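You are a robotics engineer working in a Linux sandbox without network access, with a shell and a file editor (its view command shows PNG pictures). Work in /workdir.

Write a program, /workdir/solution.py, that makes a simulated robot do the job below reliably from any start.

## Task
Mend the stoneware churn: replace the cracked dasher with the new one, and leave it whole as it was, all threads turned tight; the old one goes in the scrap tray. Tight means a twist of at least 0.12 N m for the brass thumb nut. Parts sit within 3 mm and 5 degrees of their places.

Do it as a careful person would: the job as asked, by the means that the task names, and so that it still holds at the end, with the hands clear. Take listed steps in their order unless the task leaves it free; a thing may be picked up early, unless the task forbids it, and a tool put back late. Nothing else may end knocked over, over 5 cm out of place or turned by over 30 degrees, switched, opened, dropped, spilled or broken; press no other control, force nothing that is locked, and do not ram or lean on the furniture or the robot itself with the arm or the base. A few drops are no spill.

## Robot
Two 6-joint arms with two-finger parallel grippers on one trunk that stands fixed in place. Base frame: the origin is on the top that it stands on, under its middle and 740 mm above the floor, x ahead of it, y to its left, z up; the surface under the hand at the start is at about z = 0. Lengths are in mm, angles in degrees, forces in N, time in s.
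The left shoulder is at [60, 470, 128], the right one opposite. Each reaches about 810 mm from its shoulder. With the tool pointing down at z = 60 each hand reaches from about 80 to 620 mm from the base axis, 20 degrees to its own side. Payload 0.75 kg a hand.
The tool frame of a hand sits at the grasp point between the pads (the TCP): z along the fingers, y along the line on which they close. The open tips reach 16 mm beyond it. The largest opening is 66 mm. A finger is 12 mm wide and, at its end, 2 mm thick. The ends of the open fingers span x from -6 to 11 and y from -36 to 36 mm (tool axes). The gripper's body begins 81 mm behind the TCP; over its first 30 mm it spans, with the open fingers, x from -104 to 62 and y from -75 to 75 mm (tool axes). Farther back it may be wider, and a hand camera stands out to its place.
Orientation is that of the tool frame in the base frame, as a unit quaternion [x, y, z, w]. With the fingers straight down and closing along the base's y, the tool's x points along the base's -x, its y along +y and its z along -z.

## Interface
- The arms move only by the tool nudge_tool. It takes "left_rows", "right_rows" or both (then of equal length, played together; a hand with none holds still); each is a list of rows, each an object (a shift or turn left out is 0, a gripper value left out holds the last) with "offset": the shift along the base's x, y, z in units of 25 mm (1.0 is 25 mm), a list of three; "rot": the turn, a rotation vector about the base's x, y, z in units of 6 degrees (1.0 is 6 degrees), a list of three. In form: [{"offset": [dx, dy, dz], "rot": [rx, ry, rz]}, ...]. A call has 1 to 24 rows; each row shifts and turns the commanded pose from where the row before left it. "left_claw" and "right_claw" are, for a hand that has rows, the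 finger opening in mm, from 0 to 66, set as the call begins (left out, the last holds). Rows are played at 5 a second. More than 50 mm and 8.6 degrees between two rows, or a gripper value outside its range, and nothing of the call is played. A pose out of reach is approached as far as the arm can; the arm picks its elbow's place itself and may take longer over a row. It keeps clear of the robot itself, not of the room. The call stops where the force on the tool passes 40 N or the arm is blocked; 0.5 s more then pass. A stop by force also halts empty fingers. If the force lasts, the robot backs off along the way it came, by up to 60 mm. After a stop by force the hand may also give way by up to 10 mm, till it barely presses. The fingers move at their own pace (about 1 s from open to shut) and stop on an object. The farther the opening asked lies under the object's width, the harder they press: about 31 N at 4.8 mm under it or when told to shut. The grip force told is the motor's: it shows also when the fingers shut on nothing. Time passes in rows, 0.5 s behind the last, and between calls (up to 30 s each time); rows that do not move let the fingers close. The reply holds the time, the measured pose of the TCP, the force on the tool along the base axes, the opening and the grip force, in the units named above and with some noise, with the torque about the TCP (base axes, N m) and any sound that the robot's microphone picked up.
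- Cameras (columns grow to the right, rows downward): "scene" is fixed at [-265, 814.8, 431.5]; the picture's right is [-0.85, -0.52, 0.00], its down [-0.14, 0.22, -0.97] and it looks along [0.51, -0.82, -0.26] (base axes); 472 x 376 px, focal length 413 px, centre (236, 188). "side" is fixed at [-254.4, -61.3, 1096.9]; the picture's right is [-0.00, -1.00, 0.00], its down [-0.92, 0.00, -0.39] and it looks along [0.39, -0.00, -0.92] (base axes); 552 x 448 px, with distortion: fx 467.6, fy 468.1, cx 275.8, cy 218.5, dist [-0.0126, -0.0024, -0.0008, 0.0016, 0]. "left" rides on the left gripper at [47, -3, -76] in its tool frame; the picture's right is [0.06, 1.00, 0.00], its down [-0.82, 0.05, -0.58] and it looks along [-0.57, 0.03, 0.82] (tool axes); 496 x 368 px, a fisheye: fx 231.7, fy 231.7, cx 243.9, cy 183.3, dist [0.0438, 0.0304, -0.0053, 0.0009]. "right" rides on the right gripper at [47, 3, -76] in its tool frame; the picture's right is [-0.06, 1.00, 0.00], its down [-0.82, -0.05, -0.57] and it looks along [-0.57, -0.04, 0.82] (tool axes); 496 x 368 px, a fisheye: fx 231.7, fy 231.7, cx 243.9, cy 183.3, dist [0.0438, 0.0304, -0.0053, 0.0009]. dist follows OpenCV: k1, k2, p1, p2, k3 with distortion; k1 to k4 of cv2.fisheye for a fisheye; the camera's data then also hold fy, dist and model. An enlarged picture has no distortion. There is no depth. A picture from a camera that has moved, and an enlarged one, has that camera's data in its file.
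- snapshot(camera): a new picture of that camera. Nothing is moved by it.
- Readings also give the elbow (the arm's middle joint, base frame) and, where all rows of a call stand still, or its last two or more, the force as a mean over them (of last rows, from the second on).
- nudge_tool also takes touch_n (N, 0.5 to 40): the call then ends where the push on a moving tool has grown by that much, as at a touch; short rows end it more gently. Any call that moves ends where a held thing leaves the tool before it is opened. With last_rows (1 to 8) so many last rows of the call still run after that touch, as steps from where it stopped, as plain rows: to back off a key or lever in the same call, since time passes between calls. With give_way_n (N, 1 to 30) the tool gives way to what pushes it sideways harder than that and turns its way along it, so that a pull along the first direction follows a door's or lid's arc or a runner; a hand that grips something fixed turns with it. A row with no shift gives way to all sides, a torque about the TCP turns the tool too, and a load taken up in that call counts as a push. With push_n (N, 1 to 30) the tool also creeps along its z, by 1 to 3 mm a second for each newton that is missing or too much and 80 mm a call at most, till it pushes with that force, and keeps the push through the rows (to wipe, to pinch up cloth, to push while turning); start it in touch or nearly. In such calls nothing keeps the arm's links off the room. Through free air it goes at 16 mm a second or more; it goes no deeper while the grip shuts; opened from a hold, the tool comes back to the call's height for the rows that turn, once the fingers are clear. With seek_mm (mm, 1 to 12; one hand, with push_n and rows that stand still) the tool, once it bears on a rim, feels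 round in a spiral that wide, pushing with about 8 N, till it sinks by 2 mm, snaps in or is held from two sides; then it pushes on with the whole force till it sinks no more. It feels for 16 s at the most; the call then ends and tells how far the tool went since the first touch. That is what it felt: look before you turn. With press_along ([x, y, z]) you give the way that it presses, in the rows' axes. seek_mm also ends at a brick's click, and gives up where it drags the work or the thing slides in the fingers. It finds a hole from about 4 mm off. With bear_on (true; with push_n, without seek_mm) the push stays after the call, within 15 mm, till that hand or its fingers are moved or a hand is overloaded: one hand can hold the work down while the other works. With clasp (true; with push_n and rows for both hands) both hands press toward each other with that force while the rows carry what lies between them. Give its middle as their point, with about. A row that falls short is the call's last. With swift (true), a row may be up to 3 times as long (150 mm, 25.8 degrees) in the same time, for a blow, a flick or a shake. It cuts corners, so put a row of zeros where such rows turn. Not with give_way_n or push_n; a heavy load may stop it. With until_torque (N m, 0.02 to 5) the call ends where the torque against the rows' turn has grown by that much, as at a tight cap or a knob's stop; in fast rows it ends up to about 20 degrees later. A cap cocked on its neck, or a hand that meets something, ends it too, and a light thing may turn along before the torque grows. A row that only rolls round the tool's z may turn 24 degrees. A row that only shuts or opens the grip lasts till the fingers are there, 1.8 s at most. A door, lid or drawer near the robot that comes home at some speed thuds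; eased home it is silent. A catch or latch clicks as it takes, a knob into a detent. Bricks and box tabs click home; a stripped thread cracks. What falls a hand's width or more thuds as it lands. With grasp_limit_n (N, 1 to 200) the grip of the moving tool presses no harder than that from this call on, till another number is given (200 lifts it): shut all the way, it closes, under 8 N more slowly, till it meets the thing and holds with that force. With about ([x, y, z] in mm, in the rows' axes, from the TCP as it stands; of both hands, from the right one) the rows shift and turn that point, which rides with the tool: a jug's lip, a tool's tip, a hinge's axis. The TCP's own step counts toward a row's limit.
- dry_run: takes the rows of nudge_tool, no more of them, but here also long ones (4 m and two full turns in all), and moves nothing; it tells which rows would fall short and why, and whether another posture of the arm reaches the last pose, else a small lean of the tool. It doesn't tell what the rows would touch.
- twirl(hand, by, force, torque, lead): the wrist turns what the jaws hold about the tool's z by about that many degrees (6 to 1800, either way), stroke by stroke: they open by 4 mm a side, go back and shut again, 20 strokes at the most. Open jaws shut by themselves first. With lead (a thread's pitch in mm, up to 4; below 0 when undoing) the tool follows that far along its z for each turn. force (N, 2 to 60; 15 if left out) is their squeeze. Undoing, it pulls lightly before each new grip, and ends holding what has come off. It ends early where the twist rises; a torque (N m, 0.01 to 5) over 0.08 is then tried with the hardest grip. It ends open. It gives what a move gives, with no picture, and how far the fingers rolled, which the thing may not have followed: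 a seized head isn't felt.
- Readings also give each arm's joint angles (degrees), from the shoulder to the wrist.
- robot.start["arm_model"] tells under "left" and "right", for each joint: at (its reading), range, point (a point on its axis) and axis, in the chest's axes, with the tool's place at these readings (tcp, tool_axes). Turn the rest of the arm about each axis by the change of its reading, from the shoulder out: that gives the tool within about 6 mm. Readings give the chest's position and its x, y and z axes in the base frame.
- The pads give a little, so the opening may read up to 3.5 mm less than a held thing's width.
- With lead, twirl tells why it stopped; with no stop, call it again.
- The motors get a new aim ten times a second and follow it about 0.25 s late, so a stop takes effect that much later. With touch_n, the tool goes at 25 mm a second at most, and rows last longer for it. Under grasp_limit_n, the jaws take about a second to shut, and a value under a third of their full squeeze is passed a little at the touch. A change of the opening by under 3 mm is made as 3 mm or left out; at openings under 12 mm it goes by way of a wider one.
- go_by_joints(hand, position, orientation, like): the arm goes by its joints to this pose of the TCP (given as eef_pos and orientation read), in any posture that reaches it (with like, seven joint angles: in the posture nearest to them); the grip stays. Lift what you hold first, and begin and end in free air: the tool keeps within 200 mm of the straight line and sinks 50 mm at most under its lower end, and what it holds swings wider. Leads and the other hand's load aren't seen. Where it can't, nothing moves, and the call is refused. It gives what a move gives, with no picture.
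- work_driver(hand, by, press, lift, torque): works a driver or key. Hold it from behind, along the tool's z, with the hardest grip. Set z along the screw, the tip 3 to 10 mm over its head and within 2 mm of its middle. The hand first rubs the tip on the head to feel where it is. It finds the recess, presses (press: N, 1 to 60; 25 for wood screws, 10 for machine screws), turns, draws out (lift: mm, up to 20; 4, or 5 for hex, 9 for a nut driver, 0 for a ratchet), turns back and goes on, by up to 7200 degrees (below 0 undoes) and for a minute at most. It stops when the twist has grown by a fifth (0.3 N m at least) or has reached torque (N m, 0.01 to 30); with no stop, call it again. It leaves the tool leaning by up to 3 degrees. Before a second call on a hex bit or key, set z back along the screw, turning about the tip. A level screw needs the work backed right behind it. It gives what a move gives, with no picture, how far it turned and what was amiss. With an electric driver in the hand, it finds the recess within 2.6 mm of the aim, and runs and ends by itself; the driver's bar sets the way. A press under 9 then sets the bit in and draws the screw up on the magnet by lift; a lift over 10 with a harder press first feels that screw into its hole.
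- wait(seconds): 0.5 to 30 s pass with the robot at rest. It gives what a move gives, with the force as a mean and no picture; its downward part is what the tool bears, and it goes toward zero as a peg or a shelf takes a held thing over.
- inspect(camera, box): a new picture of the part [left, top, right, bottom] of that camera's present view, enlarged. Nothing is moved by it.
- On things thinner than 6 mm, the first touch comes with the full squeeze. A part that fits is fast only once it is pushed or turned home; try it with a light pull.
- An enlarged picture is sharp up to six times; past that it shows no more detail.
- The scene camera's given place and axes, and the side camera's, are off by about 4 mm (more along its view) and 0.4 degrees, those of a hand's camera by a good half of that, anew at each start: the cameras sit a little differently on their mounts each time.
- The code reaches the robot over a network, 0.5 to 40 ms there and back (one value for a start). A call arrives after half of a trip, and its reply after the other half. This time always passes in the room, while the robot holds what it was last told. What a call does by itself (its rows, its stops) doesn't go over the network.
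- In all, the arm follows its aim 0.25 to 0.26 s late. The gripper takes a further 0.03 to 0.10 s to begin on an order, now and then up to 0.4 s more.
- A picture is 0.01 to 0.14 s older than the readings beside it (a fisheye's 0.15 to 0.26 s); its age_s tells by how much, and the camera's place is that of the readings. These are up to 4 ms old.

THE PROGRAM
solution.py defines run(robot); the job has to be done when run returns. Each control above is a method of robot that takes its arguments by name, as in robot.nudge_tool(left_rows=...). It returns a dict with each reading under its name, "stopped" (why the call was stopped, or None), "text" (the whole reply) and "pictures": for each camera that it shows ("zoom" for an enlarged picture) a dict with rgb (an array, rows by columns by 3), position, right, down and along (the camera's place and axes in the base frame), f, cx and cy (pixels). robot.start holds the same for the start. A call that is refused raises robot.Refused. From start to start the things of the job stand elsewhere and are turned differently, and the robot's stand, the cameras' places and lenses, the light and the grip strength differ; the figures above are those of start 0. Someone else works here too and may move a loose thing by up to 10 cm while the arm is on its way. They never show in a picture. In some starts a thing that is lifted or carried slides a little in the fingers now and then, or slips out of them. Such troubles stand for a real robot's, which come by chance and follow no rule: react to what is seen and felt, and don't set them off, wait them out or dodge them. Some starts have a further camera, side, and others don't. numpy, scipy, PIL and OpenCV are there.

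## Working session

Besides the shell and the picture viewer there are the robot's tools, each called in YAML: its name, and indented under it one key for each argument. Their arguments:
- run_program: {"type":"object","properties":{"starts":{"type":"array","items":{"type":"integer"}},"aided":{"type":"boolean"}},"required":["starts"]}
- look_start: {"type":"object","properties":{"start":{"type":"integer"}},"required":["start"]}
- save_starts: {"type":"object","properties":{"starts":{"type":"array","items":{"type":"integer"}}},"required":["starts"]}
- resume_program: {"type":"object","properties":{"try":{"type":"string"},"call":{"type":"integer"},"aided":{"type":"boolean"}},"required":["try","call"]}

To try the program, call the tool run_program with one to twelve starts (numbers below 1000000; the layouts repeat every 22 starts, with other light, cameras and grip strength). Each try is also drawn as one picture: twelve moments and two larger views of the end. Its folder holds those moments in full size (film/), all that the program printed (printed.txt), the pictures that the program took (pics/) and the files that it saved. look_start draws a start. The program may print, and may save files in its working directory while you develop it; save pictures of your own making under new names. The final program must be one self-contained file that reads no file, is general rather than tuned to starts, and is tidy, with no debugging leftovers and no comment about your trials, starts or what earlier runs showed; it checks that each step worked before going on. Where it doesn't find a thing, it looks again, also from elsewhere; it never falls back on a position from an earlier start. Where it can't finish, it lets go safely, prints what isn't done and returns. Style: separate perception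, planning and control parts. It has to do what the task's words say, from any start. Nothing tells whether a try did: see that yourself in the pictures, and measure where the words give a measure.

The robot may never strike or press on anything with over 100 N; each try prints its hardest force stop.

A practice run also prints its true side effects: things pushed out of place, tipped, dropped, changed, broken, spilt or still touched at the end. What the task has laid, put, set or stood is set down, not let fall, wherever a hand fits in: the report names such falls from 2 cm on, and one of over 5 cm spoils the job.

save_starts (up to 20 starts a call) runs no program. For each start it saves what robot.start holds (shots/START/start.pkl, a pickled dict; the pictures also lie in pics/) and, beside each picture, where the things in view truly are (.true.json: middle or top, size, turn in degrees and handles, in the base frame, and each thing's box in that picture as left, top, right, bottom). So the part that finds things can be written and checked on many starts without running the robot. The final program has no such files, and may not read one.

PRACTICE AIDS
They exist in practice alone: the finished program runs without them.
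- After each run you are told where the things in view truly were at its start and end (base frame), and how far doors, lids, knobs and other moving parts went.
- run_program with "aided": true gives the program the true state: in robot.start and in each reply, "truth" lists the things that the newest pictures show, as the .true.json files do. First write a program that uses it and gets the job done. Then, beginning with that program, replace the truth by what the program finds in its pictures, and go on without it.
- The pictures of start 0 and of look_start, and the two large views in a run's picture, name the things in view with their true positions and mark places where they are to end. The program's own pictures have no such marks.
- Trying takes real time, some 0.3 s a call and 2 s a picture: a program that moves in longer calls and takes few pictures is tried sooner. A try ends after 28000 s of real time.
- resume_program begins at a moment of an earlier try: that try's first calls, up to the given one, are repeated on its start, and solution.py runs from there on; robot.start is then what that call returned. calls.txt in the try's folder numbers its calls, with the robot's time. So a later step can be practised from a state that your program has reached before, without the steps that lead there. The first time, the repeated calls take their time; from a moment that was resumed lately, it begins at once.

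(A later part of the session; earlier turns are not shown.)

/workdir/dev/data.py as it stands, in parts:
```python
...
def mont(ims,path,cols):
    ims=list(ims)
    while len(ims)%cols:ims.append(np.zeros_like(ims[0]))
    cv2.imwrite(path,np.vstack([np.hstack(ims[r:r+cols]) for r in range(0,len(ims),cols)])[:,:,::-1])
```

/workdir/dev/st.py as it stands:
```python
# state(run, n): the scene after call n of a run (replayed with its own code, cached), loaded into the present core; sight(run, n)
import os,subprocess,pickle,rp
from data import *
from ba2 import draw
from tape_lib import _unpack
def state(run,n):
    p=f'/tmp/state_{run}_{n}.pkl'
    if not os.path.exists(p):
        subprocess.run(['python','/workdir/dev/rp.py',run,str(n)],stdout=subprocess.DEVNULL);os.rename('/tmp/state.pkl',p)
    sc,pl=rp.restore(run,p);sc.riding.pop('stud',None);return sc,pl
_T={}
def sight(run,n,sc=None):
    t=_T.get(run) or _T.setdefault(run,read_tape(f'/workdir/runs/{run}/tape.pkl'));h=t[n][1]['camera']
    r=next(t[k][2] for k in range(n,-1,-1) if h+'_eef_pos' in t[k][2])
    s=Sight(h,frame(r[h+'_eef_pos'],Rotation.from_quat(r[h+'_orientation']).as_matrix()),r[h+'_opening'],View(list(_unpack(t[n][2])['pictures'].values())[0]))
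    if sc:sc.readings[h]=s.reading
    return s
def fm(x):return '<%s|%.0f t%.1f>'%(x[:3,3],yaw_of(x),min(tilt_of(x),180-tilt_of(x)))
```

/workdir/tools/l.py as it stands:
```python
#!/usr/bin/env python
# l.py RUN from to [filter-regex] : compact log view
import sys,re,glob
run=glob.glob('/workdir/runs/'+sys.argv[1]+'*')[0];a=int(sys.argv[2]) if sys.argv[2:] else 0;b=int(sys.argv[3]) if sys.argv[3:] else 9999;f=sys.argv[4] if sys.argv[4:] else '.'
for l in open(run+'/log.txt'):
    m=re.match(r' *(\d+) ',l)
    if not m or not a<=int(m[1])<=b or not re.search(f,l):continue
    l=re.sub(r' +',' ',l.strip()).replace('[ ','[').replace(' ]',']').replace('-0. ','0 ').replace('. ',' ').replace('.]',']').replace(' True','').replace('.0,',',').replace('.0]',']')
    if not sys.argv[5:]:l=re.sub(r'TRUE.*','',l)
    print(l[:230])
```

```bash
cd /workdir/dev; cat src/20_shapes.py
```

```text
# ============================================================================
# Perception: shapes, and fitting them to the edges in a picture
# ============================================================================

class Shape:
    """A body as samples along its edges, and as convex solids that hide what lies behind them."""

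    def __init__(self):
        self.edges = np.zeros((0, 15))  # point, step to the next, normals and widths of the two faces, weight
        self.tubes = np.zeros((0, 6))   # point on an upright axis, radius, step to the next, side
        self.solids = []                # half-spaces: normal, offset

    def _edge(self, points, tangent, normal_a, normal_b, width_a, width_b, weight):
        columns = (points, tangent, normal_a, normal_b, [width_a, width_b, weight])
        self.edges = np.vstack([self.edges, np.hstack([np.broadcast_to(c, points.shape) for c in columns])])

    def lathe(self, profile, at=(0, 0), count=48, rungs=4, weights=None):
        """A turned body. The profile of (radius, height) runs outwards, up, inwards and down a bore."""
        profile = np.array(profile, float)
        out, middle = np.c_[ring(1, count, 180 / count), np.zeros(count)], np.r_[at, 0.0]
        steps = np.diff(profile, axis=0)
        normals = [(step[1] * out - step[0] * UP) / norm(step) for step in steps]
        for i, weight in enumerate(weights or [1] * (len(profile) - 2)):
            if weight:
                points = middle + profile[i + 1, 0] * out + profile[i + 1, 1] * UP
                step = np.cross(UP, out) * 2 * np.pi * profile[i + 1, 0] / count
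                self._edge(points, step, normals[i], normals[i + 1], *norm(steps[i:i + 2]), weight)
        for (r0, z0), (r1, z1) in zip(profile, profile[1:]):
            if z1 <= z0:
                continue
            if abs(r1 - r0) < 0.2 * (z1 - z0):
                for k in (np.arange(rungs) + 0.5) / max(rungs, 1):
                    rung = [*at, z0 + k * (z1 - z0), r0 + k * (r1 - r0), (z1 - z0) / rungs]
                    self.tubes = np.vstack([self.tubes, rung + [1], rung + [-1]])
            faces = unit(np.c_[ring(z1 - z0, 24), np.full(24, r0 - r1)])
            feet = middle + np.c_[ring(0.99 * r0, 24), np.full(24, z0)]
            self.solids.append(np.vstack([np.c_[faces, (faces * feet).sum(1)], [0, 0, 1, z1], [0, 0, -1, -z0]]))
        return self

    def prism(self, polygon, z0, z1, along=6, up=2, top=1, bottom=1):
        """An upright prism on a convex, anticlockwise polygon. With no bottom edges, the top ones always count."""
        corners = np.c_[polygon, np.zeros(len(polygon))]
        sides = np.roll(corners, -1, 0) - corners
        lengths, normals = norm(sides), unit(np.cross(sides, UP))
        counts = zip(np.broadcast_to(along, len(corners)), np.broadcast_to(up, len(corners)))
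        for i, (n, m) in enumerate(counts):
            for z, sign, weight in ((z1, 1, top), (z0, -1, bottom)):
                if weight and n:
                    points = corners[i] + spread(n) * sides[i] + z * UP
                    self._edge(points, sides[i] / n, normals[i], sign * UP, z1 - z0 if bottom else 999, lengths[i - 1], weight)
            if m:
                points = corners[i] + (z0 + spread(m) * (z1 - z0)) * UP
                self._edge(points, UP * (z1 - z0) / m, normals[i - 1], normals[i], lengths[i - 1], lengths[i], 1)
        self.solids.append(np.vstack([np.c_[normals, (normals * corners).sum(1)], [0, 0, 1, z1], [0, 0, -1, -z0]]))
        return self

    def hole(self, polygon, z, along=3):
        """The rim of a hole in a level face."""
        corners = np.c_[polygon, np.full(len(polygon), z)]
        for corner, side in zip(corners, np.roll(corners, -1, 0) - corners):
            self._edge(corner + spread(along) * side, side / along, UP, unit(np.cross(UP, side)), 6, 12, 1)
        return self

    def wedge(self, near, far, around=(0,) * 4, lengthwise=(0,) * 4):
        """A convex body between two quadrilaterals, sampled round the near one and along its length."""
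        near, far = np.array(near, float), np.array(far, float)
        middle = np.vstack([near, far]).mean(0)

        def plane(p, q, r):
            normal = unit(np.cross(q - p, r - p))
            normal *= np.sign(normal @ (p - middle))
            return np.r_[normal, normal @ p]

        sides = [plane(near[i], near[(i + 1) % 4], far[i]) for i in range(4)]
        cap = plane(*near[:3])
        for i in range(4):
            for end, face, n in ((near[(i + 1) % 4], cap, around[i]), (far[i], sides[i - 1], lengthwise[i])):
                if n:
                    self._edge(near[i] + spread(n) * (end - near[i]), (end - near[i]) / n, face[:3], sides[i][:3], 0, 0, 1)
        self.solids.append(np.array(sides + [cap, plane(*far[:3])]))
        return self

    def add(self, other, T=np.eye(4)):
        edges, tubes = other.edges.copy(), other.tubes.copy()
        edges[:, :3], tubes[:, :3] = apply(T, edges[:, :3]), apply(T, tubes[:, :3])
        for k in (3, 6, 9):
            edges[:, k:k + 3] = edges[:, k:k + 3] @ T[:3, :3].T
        self.edges, self.tubes = np.vstack([self.edges, edges]), np.vstack([self.tubes, tubes])
        self.solids += other.placed(T)
        return self

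    def placed(self, T):
        """The solids, moved to the pose T."""
        turned = [solid[:, :3] @ T[:3, :3].T for solid in self.solids]
        return [np.c_[n, solid[:, 3] + n @ T[:3, 3]] for n, solid in zip(turned, self.solids)]

    def outline(self, eye, focal):
        """All samples as seen from the eye: points, tangents and weights (0 where no edge shows)."""
        e, u = self.edges, self.tubes
        ray = eye - e[:, :3]
        a, b = (unit(ray) * e[:, 6:9]).sum(1), (unit(ray) * e[:, 9:12]).sum(1)
        crease = np.minimum(a * e[:, 12], b * e[:, 13]) * focal / norm(ray) > 3
        away = eye[:2] - u[:, :2]
        angle = np.arctan2(away[:, 1], away[:, 0]) + u[:, 5] * np.arccos(np.minimum(u[:, 3] / (norm(away) + 1e-6), 1))
        grazed = u[:, :3] + u[:, 3:4] * np.c_[np.cos(angle), np.sin(angle), np.zeros(len(u))]
        return (np.vstack([e[:, :3], grazed]), np.vstack([e[:, 3:6], u[:, 4:5] * UP]),
                np.r_[e[:, 14] * ((a * b < 0) + 0.5 * crease), norm(away) > 1.3 * u[:, 3]])


def depth_outside(points, solids):
    """For each point, at least how far it lies outside all the solids."""
    planes, first = stacked(solids)
    return np.maximum.reduceat(planes[:, :3] @ points.T - planes[:, 3:], first).min(0)


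def stacked(solids):
    return np.vstack(solids), np.cumsum([0] + [len(solid) for solid in solids[:-1]])


def spread(count):
    return ((np.arange(count) + 0.5) / count)[:, None]


def hidden(points, eye, solids, grow=0.0):
    """Which points have one of the solids between them and the eye."""
    if not solids:
        return np.zeros(len(points), bool)
    planes, first = stacked(solids)
    near = np.float32(planes[:, 3] + grow - planes[:, :3] @ eye)[:, None]
    far = np.float32(planes[:, 3:] + grow - planes[:, :3] @ points.T)
    share = far / (far - near + 1e-9)
    enter = np.maximum.reduceat(np.where(far < 0, np.where(near < 0, 2, share), 0), first)
    leave = np.minimum.reduceat(np.where(near < 0, share, 1), first)
    return (enter < leave).any(0)


class Fit(NamedTuple):
    pose: np.ndarray
    doubt: np.ndarray   # covariance of the pose
    match: float        # share of the visible outline that lies on edges
    seen: float         # share of the outline that is visible

    @property
    def good(self):
        """Enough to confirm a thing where it is expected."""
        return self.match > 0.66 and self.seen > 0.25

    @property
    def sure(self):
        """Enough to tell a thing that was searched for."""
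        return self.match > 0.71


class View:
    """A picture with its lens; its methods take points in the camera's frame."""

    def __init__(self, picture):
        self.rgb = np.asarray(picture["rgb"])
        self.size = np.array(self.rgb.shape[1::-1])
        axes = np.array([picture["right"], picture["down"], picture["along"]], float).T
        self.pose = frame(picture["position"], Rotation.from_matrix(axes).as_matrix())
        self.focal = np.array([picture["f"], picture.get("fy", picture["f"])], float)
        self.centre = np.array([picture["cx"], picture["cy"]], float) - 0.5
        self.fisheye, self.dist = picture.get("model") == "fisheye", picture.get("dist")
        self.smooth = cv2.GaussianBlur(self.rgb.astype(np.float32), (0, 0), 0.7)

    def pixels(self, points):
        if self.fisheye:
            r = norm(points[..., :2]) + 1e-9
            angle = np.minimum(np.arctan2(r, points[..., 2]), 1.6)
            flat = points[..., :2] * (angle * np.polyval([*self.dist[::-1], 1], angle ** 2) / r)[..., None]
        else:
            flat = points[..., :2] / np.maximum(points[..., 2:], 1e-3)
            if self.dist is not None:
                flat = flat * np.polyval([*self.dist[1::-1], 1], np.minimum(norm(flat) ** 2, 2))[..., None]
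        return flat * self.focal + self.centre

    def inside(self, pixels, margin=0):
        return ((pixels >= margin) & (pixels <= self.size - 1 - margin)).all(-1)

    def showing(self, shape, T):
        """The samples that the shape itself doesn't hide: points, tangents and weights."""
        eye = inv(T)[:3, 3]
        points, tangents, weights = shape.outline(eye, self.focal[0])
        keep = np.flatnonzero(weights)
        keep = keep[~hidden(points[keep], eye, shape.solids, -0.15)]
        return points[keep], tangents[keep], weights[keep]

    def visible(self, shape, T, blockers):
        """The samples that the picture shows: points, tangents and weights, and their share of the outline."""
        points, tangents, weights = self.showing(shape, T)
        ahead = apply(T, points)
        pixels = self.pixels(ahead)
        weights = weights * np.minimum(norm(self.pixels(apply(T, points + tangents)) - pixels) / 4, 1)
        keep = np.flatnonzero(self.inside(pixels, 3) & (ahead[:, 2] > 5))
        keep = keep[~hidden(ahead[keep], np.zeros(3), blockers)]
        return points[keep], tangents[keep], weights[keep], weights[keep].sum() / (weights.sum() + 1e-9)

    def project(self, T, points, tangents):
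        """Pixels of samples, and the normals of their edges in the picture."""
        pixels = self.pixels(apply(T, points))
        step = self.pixels(apply(T, points + 0.1 * tangents)) - pixels
        return pixels, unit(np.c_[-step[:, 1], step[:, 0]])

    def edges_near(self, pixels, normals, reach):
        """Offset and strength of the likeliest edge along each normal."""
        offsets = np.arange(-reach - 1, reach + 1.01, 0.5)
        lines = pixels[:, None] + offsets[None, :, None] * normals[:, None]
        across = (normals[:, ::-1] * [1, -1])[:, None]
        profile = sum(cv2.remap(self.smooth, (lines + k * across).astype(np.float32), None, cv2.INTER_LINEAR,
                                borderMode=cv2.BORDER_REPLICATE) for k in (-1.5, 0, 1.5)) / 3
        slope, offsets = norm(profile[:, 2:] - profile[:, :-2]), offsets[1:-1]
        peak = (slope[:, 1:-1] >= slope[:, :-2]) & (slope[:, 1:-1] > slope[:, 2:])
        score = peak * np.sqrt(slope[:, 1:-1]) * np.exp(-0.5 * (offsets[1:-1] / (0.7 * reach)) ** 2)
        best, rows = score.argmax(1) + 1, np.arange(len(pixels))
        a, b, c = (slope[rows, best + k] for k in (-1, 0, 1))
        found = score.max(1) > 0
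        return found * (offsets[best] + 0.25 * (a - c) / np.minimum(a - 2 * b + c, -1e-6)), found * b

    def table_colours(self):
        """The shares of red and blue, against green, in the pixels that look like the table."""
        hue, saturation, value = cv2.split(cv2.cvtColor(self.smooth / 255, cv2.COLOR_RGB2HSV))
        pixels = self.smooth[(55 < hue) & (hue < 170) & (saturation > 0.2) & (value > 0.15)]
        return pixels / pixels[:, 1:2]

    def colours(self, balance):
        """For each kind of colour, a picture that is 1 where it shows, -1 where not, and 0 where it is black."""
        hue, saturation, value = cv2.split(cv2.cvtColor(np.float32(self.smooth * balance / 255), cv2.COLOR_RGB2HSV))
        green = (68 < hue) & (hue < 150) & (saturation > 0.25)
        masks = {"green": green, "not green": ~green, "grey": saturation <= 0.25,
                 "wood": (12 < hue) & (hue < 62) & (saturation > 0.33),
                 "red": (np.abs(wrap(hue)) < 16) & (saturation > 0.5)}
        return {name: np.float32((2 * mask - 1) * (value > 0.1)) for name, mask in masks.items()}

    def best_shift(self, pixels, normals, weights, reach):
        """The shift of a whole outline that brings most of it onto edges."""
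        steps = np.linspace(-reach, reach, 2 * min(int(reach), 14) + 1)
        shifts = np.stack(np.meshgrid(steps, steps), -1).reshape(-1, 1, 2)
        sides = [cv2.remap(self.smooth, np.float32(pixels + shifts + k * normals), None, cv2.INTER_LINEAR,
                           borderMode=cv2.BORDER_REPLICATE) for k in (-1, 1)]
        scores = np.sqrt(np.minimum(norm(sides[0] - sides[1]), 80)) @ weights
        return shifts[(scores * (1 - 0.15 * norm(shifts[:, 0]) / reach)).argmax(), 0]

    def fit(self, shape, guess, doubt, blockers=()):
        """Fit a shape, starting at a guessed pose with the covariance doubt."""
        def slopes(T, points, normals):
            moved = self.pixels(np.array([apply(T @ step, points) for step in SMALL_STEPS]))
            return ((moved - self.pixels(apply(T, points))) * normals).sum(2).T / SMALL_STEP

        T, prior = guess, np.linalg.inv(doubt)
        points, tangents, weights, seen = self.visible(shape, T, blockers)
        if weights.sum() < 6:
            return Fit(guess, doubt, 0.0, 0.0)
        pixels, normals = self.project(T, points, tangents)
        J = slopes(T, points, normals)
        reach = np.clip(2 + 2.5 * np.sqrt(((J @ doubt) * J).sum(1).mean()), 4, 42)
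        offsets = normals @ self.best_shift(pixels, normals, weights, reach)
        T = T @ exp6(np.linalg.solve(J.T @ J + prior, J.T @ offsets))
        for stage, reach in enumerate(np.maximum(reach * np.array([0.3, 0.2, 0.1, 0.05, 0, 0]), [3, 3, 2, 2, 2, 2])):
            if stage % 3 == 0:
                points, tangents, weights, seen = self.visible(shape, T, blockers)
                if weights.sum() < 6:
                    return Fit(guess, doubt, 0.0, 0.0)
            pixels, normals = self.project(T, points, tangents)
            J = slopes(T, points, normals)
            offsets, strength = self.edges_near(pixels, normals, round(reach))
            targets = pixels + offsets[:, None] * normals
            for k in range(4):
                miss = ((self.pixels(apply(T, points)) - targets) * normals).sum(1)
                tolerance = max(0.5, reach / (2 + 1.5 * k))
                trust = weights * np.clip((strength - 3) / 12, 0, 1) / (1 + (miss / tolerance) ** 2) ** 1.5
                information = (J.T * trust) @ J + prior
                T = T @ exp6(-np.linalg.solve(information, (J.T * trust) @ miss + prior @ log6(inv(guess) @ T)))
        matched = (np.abs(miss) < 1.0) & (strength > 5)
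        return Fit(T, np.linalg.inv(information), weights @ matched / weights.sum(), seen)


SMALL_STEP = 0.01
SMALL_STEPS = [exp6(SMALL_STEP * step) for step in np.eye(6)]
```

```bash
cd /workdir/dev; python ../tools/l.py 021_start15 76 100 '' 1 | cut -c1-200; export OMP_NUM_THREADS=1; cat > /tmp/a.py <<'E'
import sys;sys.path.insert(0,'/workdir/dev')
from st import *
ims=[]
for n in (201,205,212):
    s=sight('021_start15',n);im=s.view.rgb;print(im.shape)
    ims.append(cv2.resize(im,(520,420)))
mont(ims,'/workdir/view/a.png',3)
E
python /tmp/a.py
```

```text
76  r s4.0 <[197.3 -107.2 169.8]|37 t0.2> [-2 -4 -7] gap 15.2 [0.3 0.3] lag 0.0 push -2
77  r s4.0 <[197.3 -107.1 173.3]|37 t0.3> [-2 -5 -7] gap 11.7 [0.3 0.3] lag 0.5 push -2
78  r s19.0 <[196.9 -107.1 188.8]|37 t0.9> [0 1 -7] gap 16.2 [0.7 0.3] lag 4.0 push -2
79  r pause <[197.1 -106.7 189.6]|37 t0.8> F [-1 -1 -7] Tz -0.02 op 25.8
80 # measure nut m 0.88 s 0.75 <[197 -106.9 172]|102 t0.9> d [-0.6 -0.5 0.4 0.3 -0.5 -0] off <[0.1 -0.1 17.6]|-65 t0.5> TRUE(79) [197, -112] z[172, 184] yaw -22.0 tilt 1
80 < attempt
80 > attempt step nut
80 > bring nut table
80 > set_down right nut <[120 -290 0]|72 t0.0> None
82  r travel <[119.5 -289.2 68.3]|-99 t0.8> F [0 0 6] Tz 0.01 op 25.8
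83 # measure nut m 0.87 s 0.75 <[119.4 -289.2 50.5]|-34 t0.4> d [-0.1 0.2 -0.2 0.1 0.2 0] off <[-0.2 -0.1 17.8]|-65 t0.5> TRUE(82) [117, -294] z[48, 60] yaw -157.0 tilt 1
84  r s25.0 <[120 -290.4 43]|-98 t1.0> [0 0 6] gap 25.2 [0 0.4] lag 0.0 push 0
85  r s15.1 <[118.8 -288.7 28.2]|-98 t0.9> [1 1 6] gap 10.4 [1.2 -1.4] lag 0.0 push -0
86  r s6.2 <[120.3 -291.1 20.3]|-99 t1.4> [0 1 5] gap 2.4 [-0.3 1.1] lag 0.0 push -1
87  r s3.0 <[120.5 -291.1 18.1]|-98 t1.2> [1 -6 22] gap 5.3 [-0.5 1] lag 0.9 push 16
88  r step <[120.5 -290.8 17.6]|-99 t1.2> F [0 -2 6] Tz -0.04 op 25.8 stopped in row 1 (right hand): the force on the tool passed its limit at 47 N (the readings are from after the stop); the commande
88 ! set_down Trouble('the hand was stopped')
88 ! bring Trouble('the hand was stopped')
88 > recover nut
88 > withdraw right
89  r s12.0 <[120.1 -291.6 27.1]|-99 t1.5> [0 1 -10] gap 40.7 [0.4 0.8] lag 2.5 push 0
90  r s12.0 <[120.9 -290.3 39.1]|-99 t1.4> [2 0 -9] gap 28.7 [-0.3 -0.5] lag 0.0 push 0
91  r s12.0 <[120 -291.6 50.9]|-99 t1.4> [1 0 -9] gap 16.9 [0.5 0.8] lag 0.0 push -0
92  r s10.1 <[121.5 -290.9 61.5]|-98 t1.3> [0 0 -9] gap 6.3 [-1 0.1] lag 0.0 push -1
93  r s5.0 <[121.3 -290.7 66.4]|-99 t1.2> [1 0 -9] gap 1.5 [-0.8 -0.2] lag 0.0 push -1
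93 > locate nut
94 # measure nut m 0.77 s 0.73 <[121.3 -291.1 49.7]|-34 t0.7> d [0.1 -0.2 1.2 1.3 0.3 0] off <[0 -0.1 16.6]|-65 t1.8> TRUE(93) [119, -296] z[48, 60] yaw -158.0 tilt 0
94 > bring nut table
94 > set_down right nut <[120 -290 0]|72 t0.0> None
96  r travel <[121 -291 65.2]|-113 t2.5> F [-4 -7 -4] Tz 0.05 op 25.8
97 # measure nut m 0.93 s 0.75 <[120.5 -291.8 48.8]|-48 t1.3> d [0.1 -0.2 0.3 -0.5 -0.1 0] off <[0.3 -0.1 16.4]|-65 t1.2> TRUE(96) [118, -297] z[46, 59] yaw -172.0 tilt 1
98  r s25.0 <[120 -289.3 40.1]|-114 t2.4> [1 1 5] gap 23.7 [0.3 -0.1] lag 0.0 push -1
99  r s14.2 <[120 -288.8 24.9]|-113 t1.9> [1 2 5] gap 8.6 [0.3 -0.7] lag 0.0 push -1
100  r s3.0 <[119.9 -290.4 20.6]|-113 t2.1> [1 1 6] gap 9.2 [0.4 1] lag 0.0 push 0
(496, 496, 3)
(496, 496, 3)
(496, 496, 3)
```

View /workdir/view/a.png

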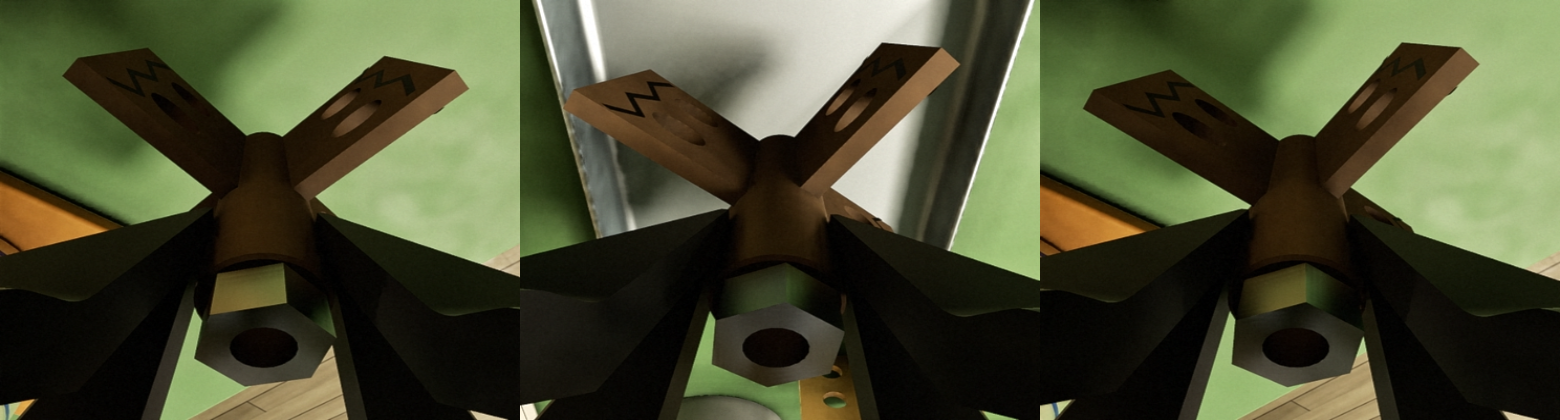

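```bash
cd /workdir/dev; cat ../runs/021_start5/printed.txt; python ../tools/l.py 021_start5 0 999 '!|> (bring|undo_nut|tighten|turn_crank|look_over|recover|locate|search|survey|get_to)' 1 | cut -c1-200; head -5 ../runs/021_start5/calls.txt; tail -3 ../runs/021_start5/calls.txt
```

```text
Setback: the fingers don't hold the new dasher.
The churn is mended.
0 > survey
21 > search churn (<[255 5 0]|70 t0.0>,<[260 0 0]|160 t0.0>,<[260 0 0]|40 t0.0>,<[265 5 0]|100 t0.0>)
24 > search churn (<[259.1 9.9 -0]|-110 t0.0>) right
27 > search tray (<[275 -250 0]|70 t0.0>,<[270 -250 0]|160 t0.0>,<[275 -260 0]|10 t0.0>)
29 > search new dasher (<[55 -175 0]|40 t0.0>,<[60 -205 0]|10 t0.0>,<[85 -180 0]|0 t0.0>,<[80 -150 0]|10 t0.0>)
31 > get_to_know_churn
38 > undo_nut
99 > bring nut table
109 > bring crank table
134 > bring lid table
160 > bring old dasher tray
193 > bring new dasher churn
207 ! take_hold Trouble("the fingers don't hold the new dasher")
207 ! bring Trouble("the fingers don't hold the new dasher")
207 > recover new dasher
211 > locate new dasher
211 > search new dasher (<[57.7 -176.2 -0.1]|128 t0.0>)
213 > bring new dasher churn
266 > bring lid churn
312 > turn_crank_home
312 > bring crank churn
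365 > tighten_nut
365 > bring nut churn
452 > look_over
456 > turn_crank_home
456 > bring crank churn
1 0.9 s go_by_joints
2 5.3 s nudge_tool
3 6.0 s go_by_joints
4 8.3 s nudge_tool
5 12.3 s nudge_tool
458 589.9 s inspect
459 590.0 s inspect
460 595.0 s nudge_tool
```

```bash
cd /workdir/dev; python ../tools/l.py 021_start5 193 266 '' 1 | cut -c1-190
```

```text
193 # observe old dasher m 0.80 s 1.00 <[274.4 -252.2 4.1]|-138 t0.0> d [1.2 0.3 0.1 0 0 -0] TRUE(192) [277, -253] z[4, 115] yaw -138.0 tilt 0
193 < attempt
193 > attempt step new dasher
193 > bring new dasher churn
193 > take_hold right new dasher <[57.3 -175.7 86.7]|-90 t20.0>
194  r travel <[59.7 -201.4 151.8]|-90 t19.7> F [0 8 2] Tz 0.01 op 42.0
195 # observe new dasher m 0.83 s 1.00 <[57.5 -176.9 -0.1]|128 t0.0> d [0.5 -0.7 -0.1 0 0 -0.3] TRUE(194) [59, -173] z[0, 111] yaw 128.0 tilt 0
196  r s25.0 <[55.9 -191.4 128]|-89 t20.3> [1 -1 4] gap 44.5 [1.7 1.2] lag 0.0 push -1
197  r s25.0 <[56.4 -184.2 103.2]|-89 t20.4> [1 1 5] gap 18.8 [1.1 2.9] lag 0.0 push -1
198  r pause <[56.5 -184 102.7]|-89 t20.4> F [1 0 4] Tz 0.02 op 42.0
199 # observe new dasher m 0.91 s 0.91 <[57.7 -176.2 -0.1]|128 t0.0> d [0.5 -0.5 -0.1 0 0 -0.1] TRUE(198) [59, -173] z[0, 111] yaw 128.0 tilt 0
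200  r s11.3 <[55.5 -182.5 90.2]|-90 t20.1> [1 -1 5] gap 6.3 [2.2 6.1] lag 0.0 push -1
201  r s5.0 <[51.8 -185.6 82.2]|-90 t19.3> [0 -1 4] gap -0.2 [5.8 11.4] lag 0.0 push -1
202  r s-0.0 <[48.3 -191.9 77.6]|-89 t19.2> [1 9 1] gap -2.4 [9.3 18.4] lag 0.0 push -8
203  r s-0.0 <[46.3 -196.4 77.6]|-89 t19.8> [3 9 4] gap -0.8 [11.3 22.5] lag 1.6 push -4
204  r s-0.0 <[43.4 -200.2 77.5]|-90 t19.7> [2 10 4] gap 0.3 [14.2 25.8] lag 2.7 push -5
205  r s0.0 <[41.9 -203.7 77.7]|-90 t19.6> [3 9 6] gap 1.7 [15.7 28.8] lag 4.1 push -3
206  r s0.0 <[40.4 -206 77.9]|-89 t19.7> [3 8 8] gap 2.7 [17.2 30.8] lag 5.1 push -1
207  r relax <[40.6 -206.3 77.7]|-89 t19.7> F [-1 -6 0] Tz -0.01 op 0.0
207 ! take_hold Trouble("the fingers don't hold the new dasher")
207 ! bring Trouble("the fingers don't hold the new dasher")
207 > recover new dasher
207 > withdraw right
208  r relax <[40.9 -206.3 77.6]|-89 t19.6> F [-1 1 1] Tz -0.01 op 16.0
209  r s25.0 <[39.5 -215.5 96.7]|-89 t18.7> [-1 1 -7] gap 49.0 [1.5 2.1] lag 4.0 push -2
210  r s25.0 <[41.7 -222.6 120.9]|-89 t19.0> [1 2 -6] gap 23.8 [-0.6 0.7] lag 0.0 push -2
211  r s14.3 <[41.5 -228 134.5]|-90 t19.2> [0 2 -5] gap 9.2 [-0.3 1.3] lag 0.0 push -3
211 > locate new dasher
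211 > search new dasher (<[57.7 -176.2 -0.1]|128 t0.0>)
212  r travel <[57.4 -203.5 307]|-90 t0.3> F [0 -7 -7] Tz -0.04 op 65.5
213 # observe new dasher False m 0.49 s 1.00 <[57.7 -176.2 -0.1]|128 t0.0> d [0 0 0 0 0 0] TRUE(212) [61, -180] z[0, 111] yaw 131.0 tilt 0
213 # observe new dasher m 0.89 s 1.00 <[58.6 -182 0]|130 t0.0> d [0.1 -0.1 0 0 0 -0] TRUE(212) [61, -180] z[0, 111] yaw 131.0 tilt 0
213 # find new dasher m 0.89 s 1.00 <[58.6 -182 0]|130 t0.0> d [-5.1 2.8 0.1 0 0 2.7] TRUE(212) [61, -180] z[0, 111] yaw 131.0 tilt 0
213 < search (sight)
213 > bring new dasher churn
213 > take_hold right new dasher <[58.5 -180 86.7]|-90 t20.0>
214  r travel <[59.5 -202.2 148.7]|-90 t19.3> F [-1 10 3] Tz -0.01 op 41.4
215 # observe new dasher m 0.89 s 1.00 <[59.3 -182.3 -0]|130 t0.0> d [-0.7 -0.4 0 0 0 -0] TRUE(214) [61, -180] z[0, 111] yaw 131.0 tilt 0
216  r s25.0 <[59.6 -194.6 121.7]|-90 t18.8> [0 0 5] gap 37.9 [-0.2 1.3] lag 0.0 push -1
217  r s22.7 <[58.4 -185.2 99.9]|-90 t18.9> [1 0 5] gap 14.1 [0.9 0.1] lag 0.0 push -1
218  r pause <[58.5 -185.2 98.5]|-90 t18.8> F [0 1 5] Tz 0.06 op 41.4
219 # observe new dasher m 0.88 s 0.90 <[59.6 -182 -0]|130 t0.0> d [0 -0.4 0 0 0 -0.1] TRUE(218) [61, -180] z[0, 111] yaw 131.0 tilt 0
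220  r s7.8 <[59.6 -181.7 89.1]|-89 t19.0> [0 0 4] gap 2.8 [0 0.7] lag 0.0 push -2
221  r s2.3 <[60 -180 84.7]|-90 t19.3> [1 -1 4] gap -1.9 [-0.4 0.6] lag 0.0 push -1
222  r relax <[59.8 -179.9 84]|-90 t19.2> F [0 0 4] Tz 0.03 op 20.9
222 > lift right new dasher
223  r s4.0 <[59.2 -180.7 84.6]|-90 t18.7> [0 -1 -6] gap 44.4 [0.5 0.8] lag 3.4 push -2
224  r s4.0 <[60.5 -181.2 86.7]|-90 t18.6> [0 1 -7] gap 42.3 [-0.7 1.3] lag 5.3 push -2
225  r s4.0 <[59.9 -178.2 91.3]|-90 t18.5> [0 2 -8] gap 37.7 [-0.1 -1.8] lag 0.0 push -1
226  r s22.0 <[59.4 -180.4 112.6]|-90 t18.6> [0 2 -7] gap 36.4 [0.4 0.5] lag 0.0 push -2
227  r s21.8 <[59.5 -180.4 135.7]|-90 t18.6> [0 2 -7] gap 13.2 [0.2 0.4] lag 0.0 push -2
228  r pause <[59.9 -179.9 136.9]|-90 t18.5> F [0 2 -7] Tz -0.06 op 20.9
229 # measure new dasher m 0.99 s 0.71 <[60.6 -182.9 52.9]|130 t1.0> d [-0.1 -0.4 0 0 0.2 0] off <[29.5 0.1 78.7]|138 t19.4> TRUE(228) [62, -181] z[52, 165] yaw 131.0 tilt 1
229 > fit_on right new dasher
229 > regard right churn <[256.1 12.1 261]|-151 t19.4>
230  r travel <[244.5 -191.2 257.4]|-151 t18.8> F [-4 -7 -5] Tz 0.07 op 20.9
231 # observe churn m 0.96 s 0.82 <[255 11.3 0]|-110 t0.2> d [0 0.3 0 0 0 0.1] TRUE(230) [258, 11] z[0, 153] yaw -110.0 tilt 0
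231 < regard sight
232  r travel <[259.2 12.2 246.1]|-150 t18.9> F [-5 -15 -7] Tz 0.08 op 20.9
233 # measure new dasher m 0.97 s 0.71 <[257.5 10.1 162.1]|70 t0.8> d [-0.2 -0.1 0 0 0.1 -0.1] off <[29.5 0 78.7]|138 t19.4> TRUE(232) [263, 10] z[162, 274] yaw 70.0 tilt 1
234  r s4.6 <[256.5 13.9 238.4]|-150 t18.3> [6 16 5] gap -2.6 [1.3 -0.9] lag 0.0 push -1
235  r s0.0 <[255.5 13.8 236.1]|-150 t18.6> [8 16 5] gap 122.1 [1.8 -0.8] lag 0.0 push -0
236  r s0.0 <[255.4 13.6 236.5]|-150 t18.7> [4 16 4] gap 122.5 [1.7 -0.6] lag 0.4 push -1
237  r s0.0 <[255.5 13.6 236.2]|-150 t18.8> [6 15 5] gap 122.2 [1.4 -0.6] lag 0.1 push -1
238  r s0.0 <[255.5 13.5 236.4]|-150 t18.9> [5 14 4] gap 122.4 [1.3 -0.6] lag 0.3 push -2
239  r s0.0 <[255.5 13.6 235.5]|-150 t19.0> [6 18 5] gap 121.5 [1 -0.5] lag 0.0 push -0
240  r s3.0 <[253.8 13.6 231.7]|-150 t19.0> [7 17 4] gap 11.7 [2.7 -0.5] lag 0.0 push -1
241  r s3.0 <[252.7 14.2 228.2]|-151 t19.0> [5 15 5] gap 8.1 [3.9 -1.2] lag 0.0 push -1
242  r s3.0 <[252.2 13.6 225.7]|-150 t19.1> [5 10 4] gap 5.7 [4.4 -1] lag 0.6 push -2
243  r s3.0 <[252.2 12.9 225.9]|-150 t19.3> [5 14 8] gap 5.9 [4.3 -0.7] lag 3.8 push 3
244  r s3.0 <[252.1 12.4 225.9]|-150 t19.6> [4 12 8] gap 5.9 [4.3 -0.8] lag 6.8 push 2
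245  r s3.0 <[252 12.1 225.5]|-151 t20.0> [3 12 11] gap 5.4 [4 -1] lag 9.3 push 6
246  r wiggle <[252.2 12.3 225.4]|-151 t20.2> F [2 12 11] Tz -0.06 op 20.9
247  r wiggle <[253 11.4 225.8]|-151 t20.1> F [2 2 3] Tz 0.05 op 19.6
248  r s3.0 <[253.2 11 225.2]|-151 t19.9> [-3 -4 2] gap 5.1 [2.9 0.2] lag 12.0 push -4
249  r s3.0 <[255.2 12.1 224.9]|-151 t20.5> [2 9 14] gap 4.8 [0.3 -1.6] lag 14.7 push 9
250  r wiggle <[257.5 11.7 223.8]|-151 t20.6> F [1 0 7] Tz 0.07 op 19.6
251  r s3.0 <[257.5 11.6 223.8]|-151 t20.6> [5 8 14] gap 3.7 [-2.1 -1.4] lag 16.6 push 8
252  r wiggle <[254.6 10.5 216]|-150 t19.1> F [1 2 2] Tz 0.05 op 19.6
253  r s16.0 <[254.6 11.5 199.8]|-150 t19.3> [0 2 5] gap 79.8 [2 0.4] lag 0.0 push -1
254  r s16.0 <[254.5 11.2 182.7]|-150 t19.3> [-1 1 4] gap 62.7 [2.2 0.6] lag 0.0 push -2
255  r s16.0 <[254.7 11.1 169]|-151 t19.7> [0 3 5] gap 49.0 [1.6 0.5] lag 2.3 push -0
256  r s16.0 <[254.9 11.3 153]|-151 t19.5> [-1 0 4] gap 33.0 [1.5 0.4] lag 0.0 push -1
257  r s16.0 <[255.3 11.8 136.5]|-150 t19.5> [-1 0 6] gap 16.5 [1.1 -0] lag 0.0 push 0
258  r s9.9 <[255.2 11.8 126.2]|-150 t19.5> [-2 0 6] gap 6.2 [1.1 0.2] lag 0.0 push 0
259  r s5.0 <[255.6 11.8 121.1]|-150 t19.6> [0 1 6] gap 1.1 [0.7 -0.1] lag 0.0 push 0
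260  r s3.0 <[255.4 11.9 118.1]|-151 t19.8> [-1 0 4] gap 8.1 [0.5 -0.2] lag 0.0 push -1
261  r s3.0 <[255.3 12 114.3]|-150 t19.7> [0 0 5] gap 4.3 [0.7 0] lag 0.0 push -1
262  r s3.0 <[255.2 12 111.1]|-150 t19.7> [-1 2 8] gap 1.1 [0.9 -0.1] lag 0.0 push 1
262 > let_go right new dasher
263  r relax <[255.2 12.1 111.1]|-150 t19.7> F [0 0 0] Tz -0.02 op 19.6
264  r let_go <[236 1.6 162.5]|-150 t19.2> F [1 1 -7] Tz 0.07 op 41.6
265 # observe churn m 0.71 s 0.72 <[253.5 10.8 0]|-110 t0.2> d [1 -1.3 0 0 0 0.6] TRUE(264) [258, 11] z[0, 153] yaw -110.0 tilt 0
266 # measure new dasher m 0.88 s 0.81 <[253.5 11 30.1]|172 t0.2> d [0.3 0 0.1 0.2 0.2 101.3] off <[-0.3 0 30.1]|-78 t0.2> TRUE(264) [258, 11] z[30, 141] yaw 52.0 tilt 0
266 < attempt
266 > attempt step lid
266 > bring lid churn
```

```bash
cd /workdir/dev; cat src/30_estimate.py; cat replay.py rp.py tape_lib.py
```

```text
# ============================================================================
# Perception: where the hands and the things truly are
# ============================================================================

class Linkage:
    """The joints of one arm, found in closed form from the pose of its tool."""

    def __init__(self, start, hand):
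        model = start["arm_model"][hand]
        chest = frame(start["chest position"], np.array(start["chest axes"], float).T)
        points = apply(chest, list(model["point"]) + [model["tcp"]])
        self.shoulder = points[1]
        self.upper, self.fore, self.hand = norm(np.diff(points[1::2], axis=0))

    def wrist(self, T):
        return T[:3, 3] - self.hand * T[:3, 2]

    def joints(self, T):
        """A point on each joint's axis, and the axes."""
        wrist = self.wrist(T)
        span = wrist - self.shoulder
        length = min(norm(span), self.upper + self.fore - 1)
        across = unit(np.cross(UP, span))
        along = (length ** 2 + self.upper ** 2 - self.fore ** 2) / (2 * length)
        elbow = self.shoulder + along * unit(span) + np.sqrt(self.upper ** 2 - along ** 2) * np.cross(unit(span), across)
        fore = unit(wrist - elbow)
        return ([self.shoulder, self.shoulder, elbow, wrist, wrist, wrist],
                [UP, across, across, fore, unit(np.cross(fore, T[:3, 2])), T[:3, 2]])

    def angles(self, T):
        """The angles of the joints, each from some zero."""
        points, (_, across, _, fore, hinge, along) = self.joints(T)
        upper = points[2] - points[1]
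        turns = (((0, 1, 0), across, UP), (UP, upper, across), (upper, fore, across),
                 (across, hinge, fore), (fore, along, hinge), (hinge, T[:3, 1], along))
        return np.degrees([np.arctan2(np.cross(a, b) @ axis, np.dot(a, b)) for a, b, axis in turns])

    def slack(self, T):
        """The middle and half the width of the range by which an order may lead each joint without moving it."""
        out = norm((self.wrist(T) - self.shoulder)[:2])
        return np.array([[0, (185 - out) / 220, -0.25, 0, 0, 0], [0.25, 0.2 + out / 420, 0.45, 0.3, 0.4, 0]])

    def strain(self, T):
        """How awkward a pose is for the arm; infinite if it is out of range. The sag takes up some reach."""
        span = self.wrist(T) - self.shoulder
        stretch = norm(span + 18 * UP) / (self.upper + self.fore)
        if stretch > 0.985 or norm(span) < 190 or norm(span[:2]) < 125:
            return np.inf
        _, (_, across, _, fore, hinge, along) = self.joints(T)
        pitch, twist, roll = np.degrees(np.arccos(np.clip([fore @ along, across @ hinge, hinge @ T[:3, 1]], -1, 1)))
        if not 24 < pitch < 120 or twist > 75 or roll > 163:
            return np.inf
        return max(stretch - 0.9, 0) * 12 + twist / 60 + (roll / 180) ** 2

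    def bent(self, T, offsets):
        """Where the tool is if the joints are off their readings by these angles."""
        result = np.eye(4)
        for point, axis, offset in zip(*self.joints(T), offsets):
            axes = turn(axis * offset)
            result = result @ frame(point - axes @ point, axes)
        return result @ T


class World:
    """A Kalman filter over the errors of both arms and the poses of the things that stand about.

    Each arm has six joint offsets, a shift of its readings, and the pose of its camera on the tool.
    Each thing has a pose. All are kept as changes to a reference.
    """
    ARM_DOUBT = [1.5, 1.5, 1.5, 2.0, 2.0, 4.0, 1.0, 1.0, 1.0]
    MOUNT_DOUBT = [0.25, 0.25, 0.4, 0.1, 0.1, 0.1]

    def __init__(self, start):
        self.links = {hand: Linkage(start, hand) for hand in HANDS}
        self.state, self.doubt = np.zeros(0), np.zeros((0, 0))
        self.slots, self.reference = {}, {}

    def enter(self, name, reference, deviations):
        """Add an entry to the filter, or begin it anew."""
        if name not in self.slots:
            self.slots[name] = np.arange(len(deviations)) + len(self.state)
            self.state = np.pad(self.state, (0, len(deviations)))
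            self.doubt = np.pad(self.doubt, (0, len(deviations)))
        slot = self.slots[name]
        self.reference[name], self.state[slot] = reference, 0
        self.doubt[slot, :] = self.doubt[:, slot] = 0
        self.doubt[slot, slot] = np.square(deviations)

    def enter_arm(self, hand, mount):
        self.enter(hand, None, self.ARM_DOUBT)
        self.enter(hand + " camera", mount, self.MOUNT_DOUBT)

    def pose(self, name, state=None):
        return self.reference[name] @ exp6((self.state if state is None else state)[self.slots[name]])

    def tool(self, hand, reading, state=None):
        """The true pose of a tool whose pose is read."""
        errors = (self.state if state is None else state)[self.slots[hand]]
        return frame(errors[6:]) @ self.links[hand].bent(reading, errors[:6])

    def reading_at(self, hand, goal):
        """The pose that is read when the tool truly is at the goal."""
        reading = goal
        for _ in range(4):
            reading = reading @ inv(self.tool(hand, reading)) @ goal
        return reading

    def camera(self, hand, reading, state=None):
        return self.tool(hand, reading, state) @ self.pose(hand + " camera", state)

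    def expect(self, hand, reading, name):
        """The pose of a thing in a hand's camera, and its derivative by the state."""
        def relative(state):
            return inv(self.camera(hand, reading, state)) @ self.pose(name, state)

        T = relative(self.state)
        slopes = np.zeros((6, len(self.state)))
        for i in np.concatenate([self.slots[key] for key in (hand, hand + " camera", name)]):
            state = self.state.copy()
            state[i] += SMALL_STEP
            slopes[:, i] = log6(inv(T) @ relative(state)) / SMALL_STEP
        return T, slopes

    def loosen(self, name, deviations):
        slot = self.slots[name][:len(deviations)]
        self.doubt[slot, slot] += np.square(deviations)

    def learn(self, sight, name, shape, fit, period):
        """Move towards a fit that was made with a loose guess, unless it can't be true."""
        guess, slopes = self.expect(sight.hand, sight.reading, name)
        change = log6(inv(guess) @ nearest_turn(fit.pose, guess, period))
        weight = np.linalg.inv(slopes @ self.doubt @ slopes.T + fit.doubt + model_doubt(shape, guess))
        plausible = change @ weight @ change < 40
        if plausible:
            self.state = self.state + self.doubt @ slopes.T @ weight @ change
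        return plausible

    def observe(self, sight, name, shape, blockers):
        """Fit a thing where it is expected and, if its outline matches, learn from it."""
        saved = self.state.copy()
        for final in (False, True):
            guess, slopes = self.expect(sight.hand, sight.reading, name)
            doubt = slopes @ self.doubt @ slopes.T + model_doubt(shape, guess)
            fit = sight.view.fit(shape, guess, doubt, blockers)
            change = log6(inv(guess) @ fit.pose)
            gain = self.doubt @ slopes.T @ np.linalg.inv(doubt)
            self.state = self.state + gain @ change
            if fit.good and (final or norm(change) < 2):
                self.doubt = self.doubt - gain @ (doubt - fit.doubt) @ gain.T
                return fit
        self.state = saved
        return fit


def model_doubt(shape, T):
    """What the filter leaves unexplained in a pose: most along the line of sight, and for small things."""
    points = shape.edges[:, :3]
    middle, size = points.mean(0), np.sqrt(points.var(0).sum())
    sight = inv(T)[:3, 3] - middle
    doubt = covariance([0.15] * 3, [0.04 + 3 / size] * 3)
    doubt[:3, :3] += np.outer(sight, sight) * (0.1 / size) ** 2
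    lever = np.eye(6)
    lever[:3, 3:] = np.radians(np.cross(np.eye(3), middle))
    return lever @ doubt @ lever.T
# replay.py RUN [upto]: replays a tape offline with the present sources (only valid while the calls are the same); draws the fits into /tmp/rp
import sys,os,glob,shutil
run=sys.argv[1];shutil.rmtree('/tmp/rp',ignore_errors=True);os.makedirs('/tmp/rp');os.chdir('/tmp/rp');os.environ['DRAW']='1'
src=open(f'/workdir/runs/{run}/solution.py' if os.environ.get('OLD') else '/workdir/solution.py').read();g={'__name__':'sol'}
import types;m=types.ModuleType('sol');sys.modules['sol']=m;g=m.__dict__
exec(compile(src,'solution.py','exec'),g)
g['TAPE']=g['Tape'](None,run,int(sys.argv[2]) if sys.argv[2:] else None)
try:g['_run'](g['TAPE'])
except g['TapeEnd']:print('end of tape')
# load(run, upto) -> replays the run's own code offline and returns its globals and the job
import sys,os,shutil,types,gc,pickle
def load(run,upto=None,src=None,draw=False):
    shutil.rmtree('/tmp/rp',ignore_errors=True);os.makedirs('/tmp/rp');os.chdir('/tmp/rp')
    if draw:os.environ['DRAW']='1'
    m=types.ModuleType('sol');sys.modules['sol']=m;g=m.__dict__
    exec(compile(open(src or f'/workdir/runs/{run}/solution.py').read(),'solution.py','exec'),g)
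    jobs=[];init=g['Job'].__init__
    def new(s,*a):jobs.append(s);init(s,*a)
    g['Job'].__init__=new
    g['TAPE']=g['Tape'](None,run,upto)
    try:g['_run'](g['TAPE'])
    except g['TapeEnd']:pass
    return m,jobs[0]
def dump(job,path):
    sc=job.scene;w=sc.world
    pickle.dump(dict(scene={k:v for k,v in vars(sc).items() if k!='world'},world={k:v for k,v in vars(w).items() if k!='links'}),open(path,'wb'))
def restore(run,path):
    import core;from t_fric import tape
    d=pickle.load(open(path,'rb'));w=core.World(tape(run)[0][2]);vars(w).update(d['world']);sc=core.Scene(w);vars(sc).update(d['scene']);return sc,core.Planner(sc)
if __name__=='__main__':
    m,job=load(sys.argv[1],int(sys.argv[2]) if sys.argv[2:] else None);dump(job,'/tmp/state.pkl')
import cv2,numpy as np
# ---- record / replay ----
import os,pickle,json
def _pack(r):
    r=dict(r)
    if r.get('pictures'): r['pictures']={k:{**p,'rgb':cv2.imencode('.png',np.ascontiguousarray(p['rgb']))[1]} for k,p in r['pictures'].items()}
    return r
def _unpack(r):
    r=dict(r)
    if r.get('pictures'): r['pictures']={k:{**p,'rgb':cv2.imdecode(p['rgb'],1)} for k,p in r['pictures'].items()}
    return r
def read_tape(path):
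    out=[]
    with open(path,'rb') as f:
        while True:
            try: out.append(pickle.load(f))
            except EOFError: return out
class TapeEnd(BaseException): pass
class Tape:
    def __init__(s,robot,src=None,upto=None):
        s.robot=robot;s.old=[];s.n=0
        s.Refused=getattr(robot,'Refused',KeyError)
        if robot is not None and os.path.exists('/workdir/dev/resume.txt') and robot.start.get('t',1)>0.5:
            src,upto=open('/workdir/dev/resume.txt').read().split();upto=int(upto)
        if src: s.old=read_tape(f'/workdir/runs/{src}/tape.pkl')[:None if upto is None else upto+1]
        s.f=open('tape.pkl','wb') if robot is not None else None
        s.start=_unpack(s.old[0][2]) if s.old else robot.start
        s.save('start',{},s.start)
    def save(s,name,kw,r):
        if s.f: pickle.dump((name,kw,_pack(r)),s.f);s.f.flush()
    def __getattr__(s,name):
        def call(**kw):
            s.n+=1
            if s.n<len(s.old):
                assert s.old[s.n][0]==name,(s.n,name,s.old[s.n][0])
                r=_unpack(s.old[s.n][2])
            elif s.robot is None: raise TapeEnd()
            else: r=getattr(s.robot,name)(**kw)
            s.save(name,kw,r)
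            return r
        return call
```

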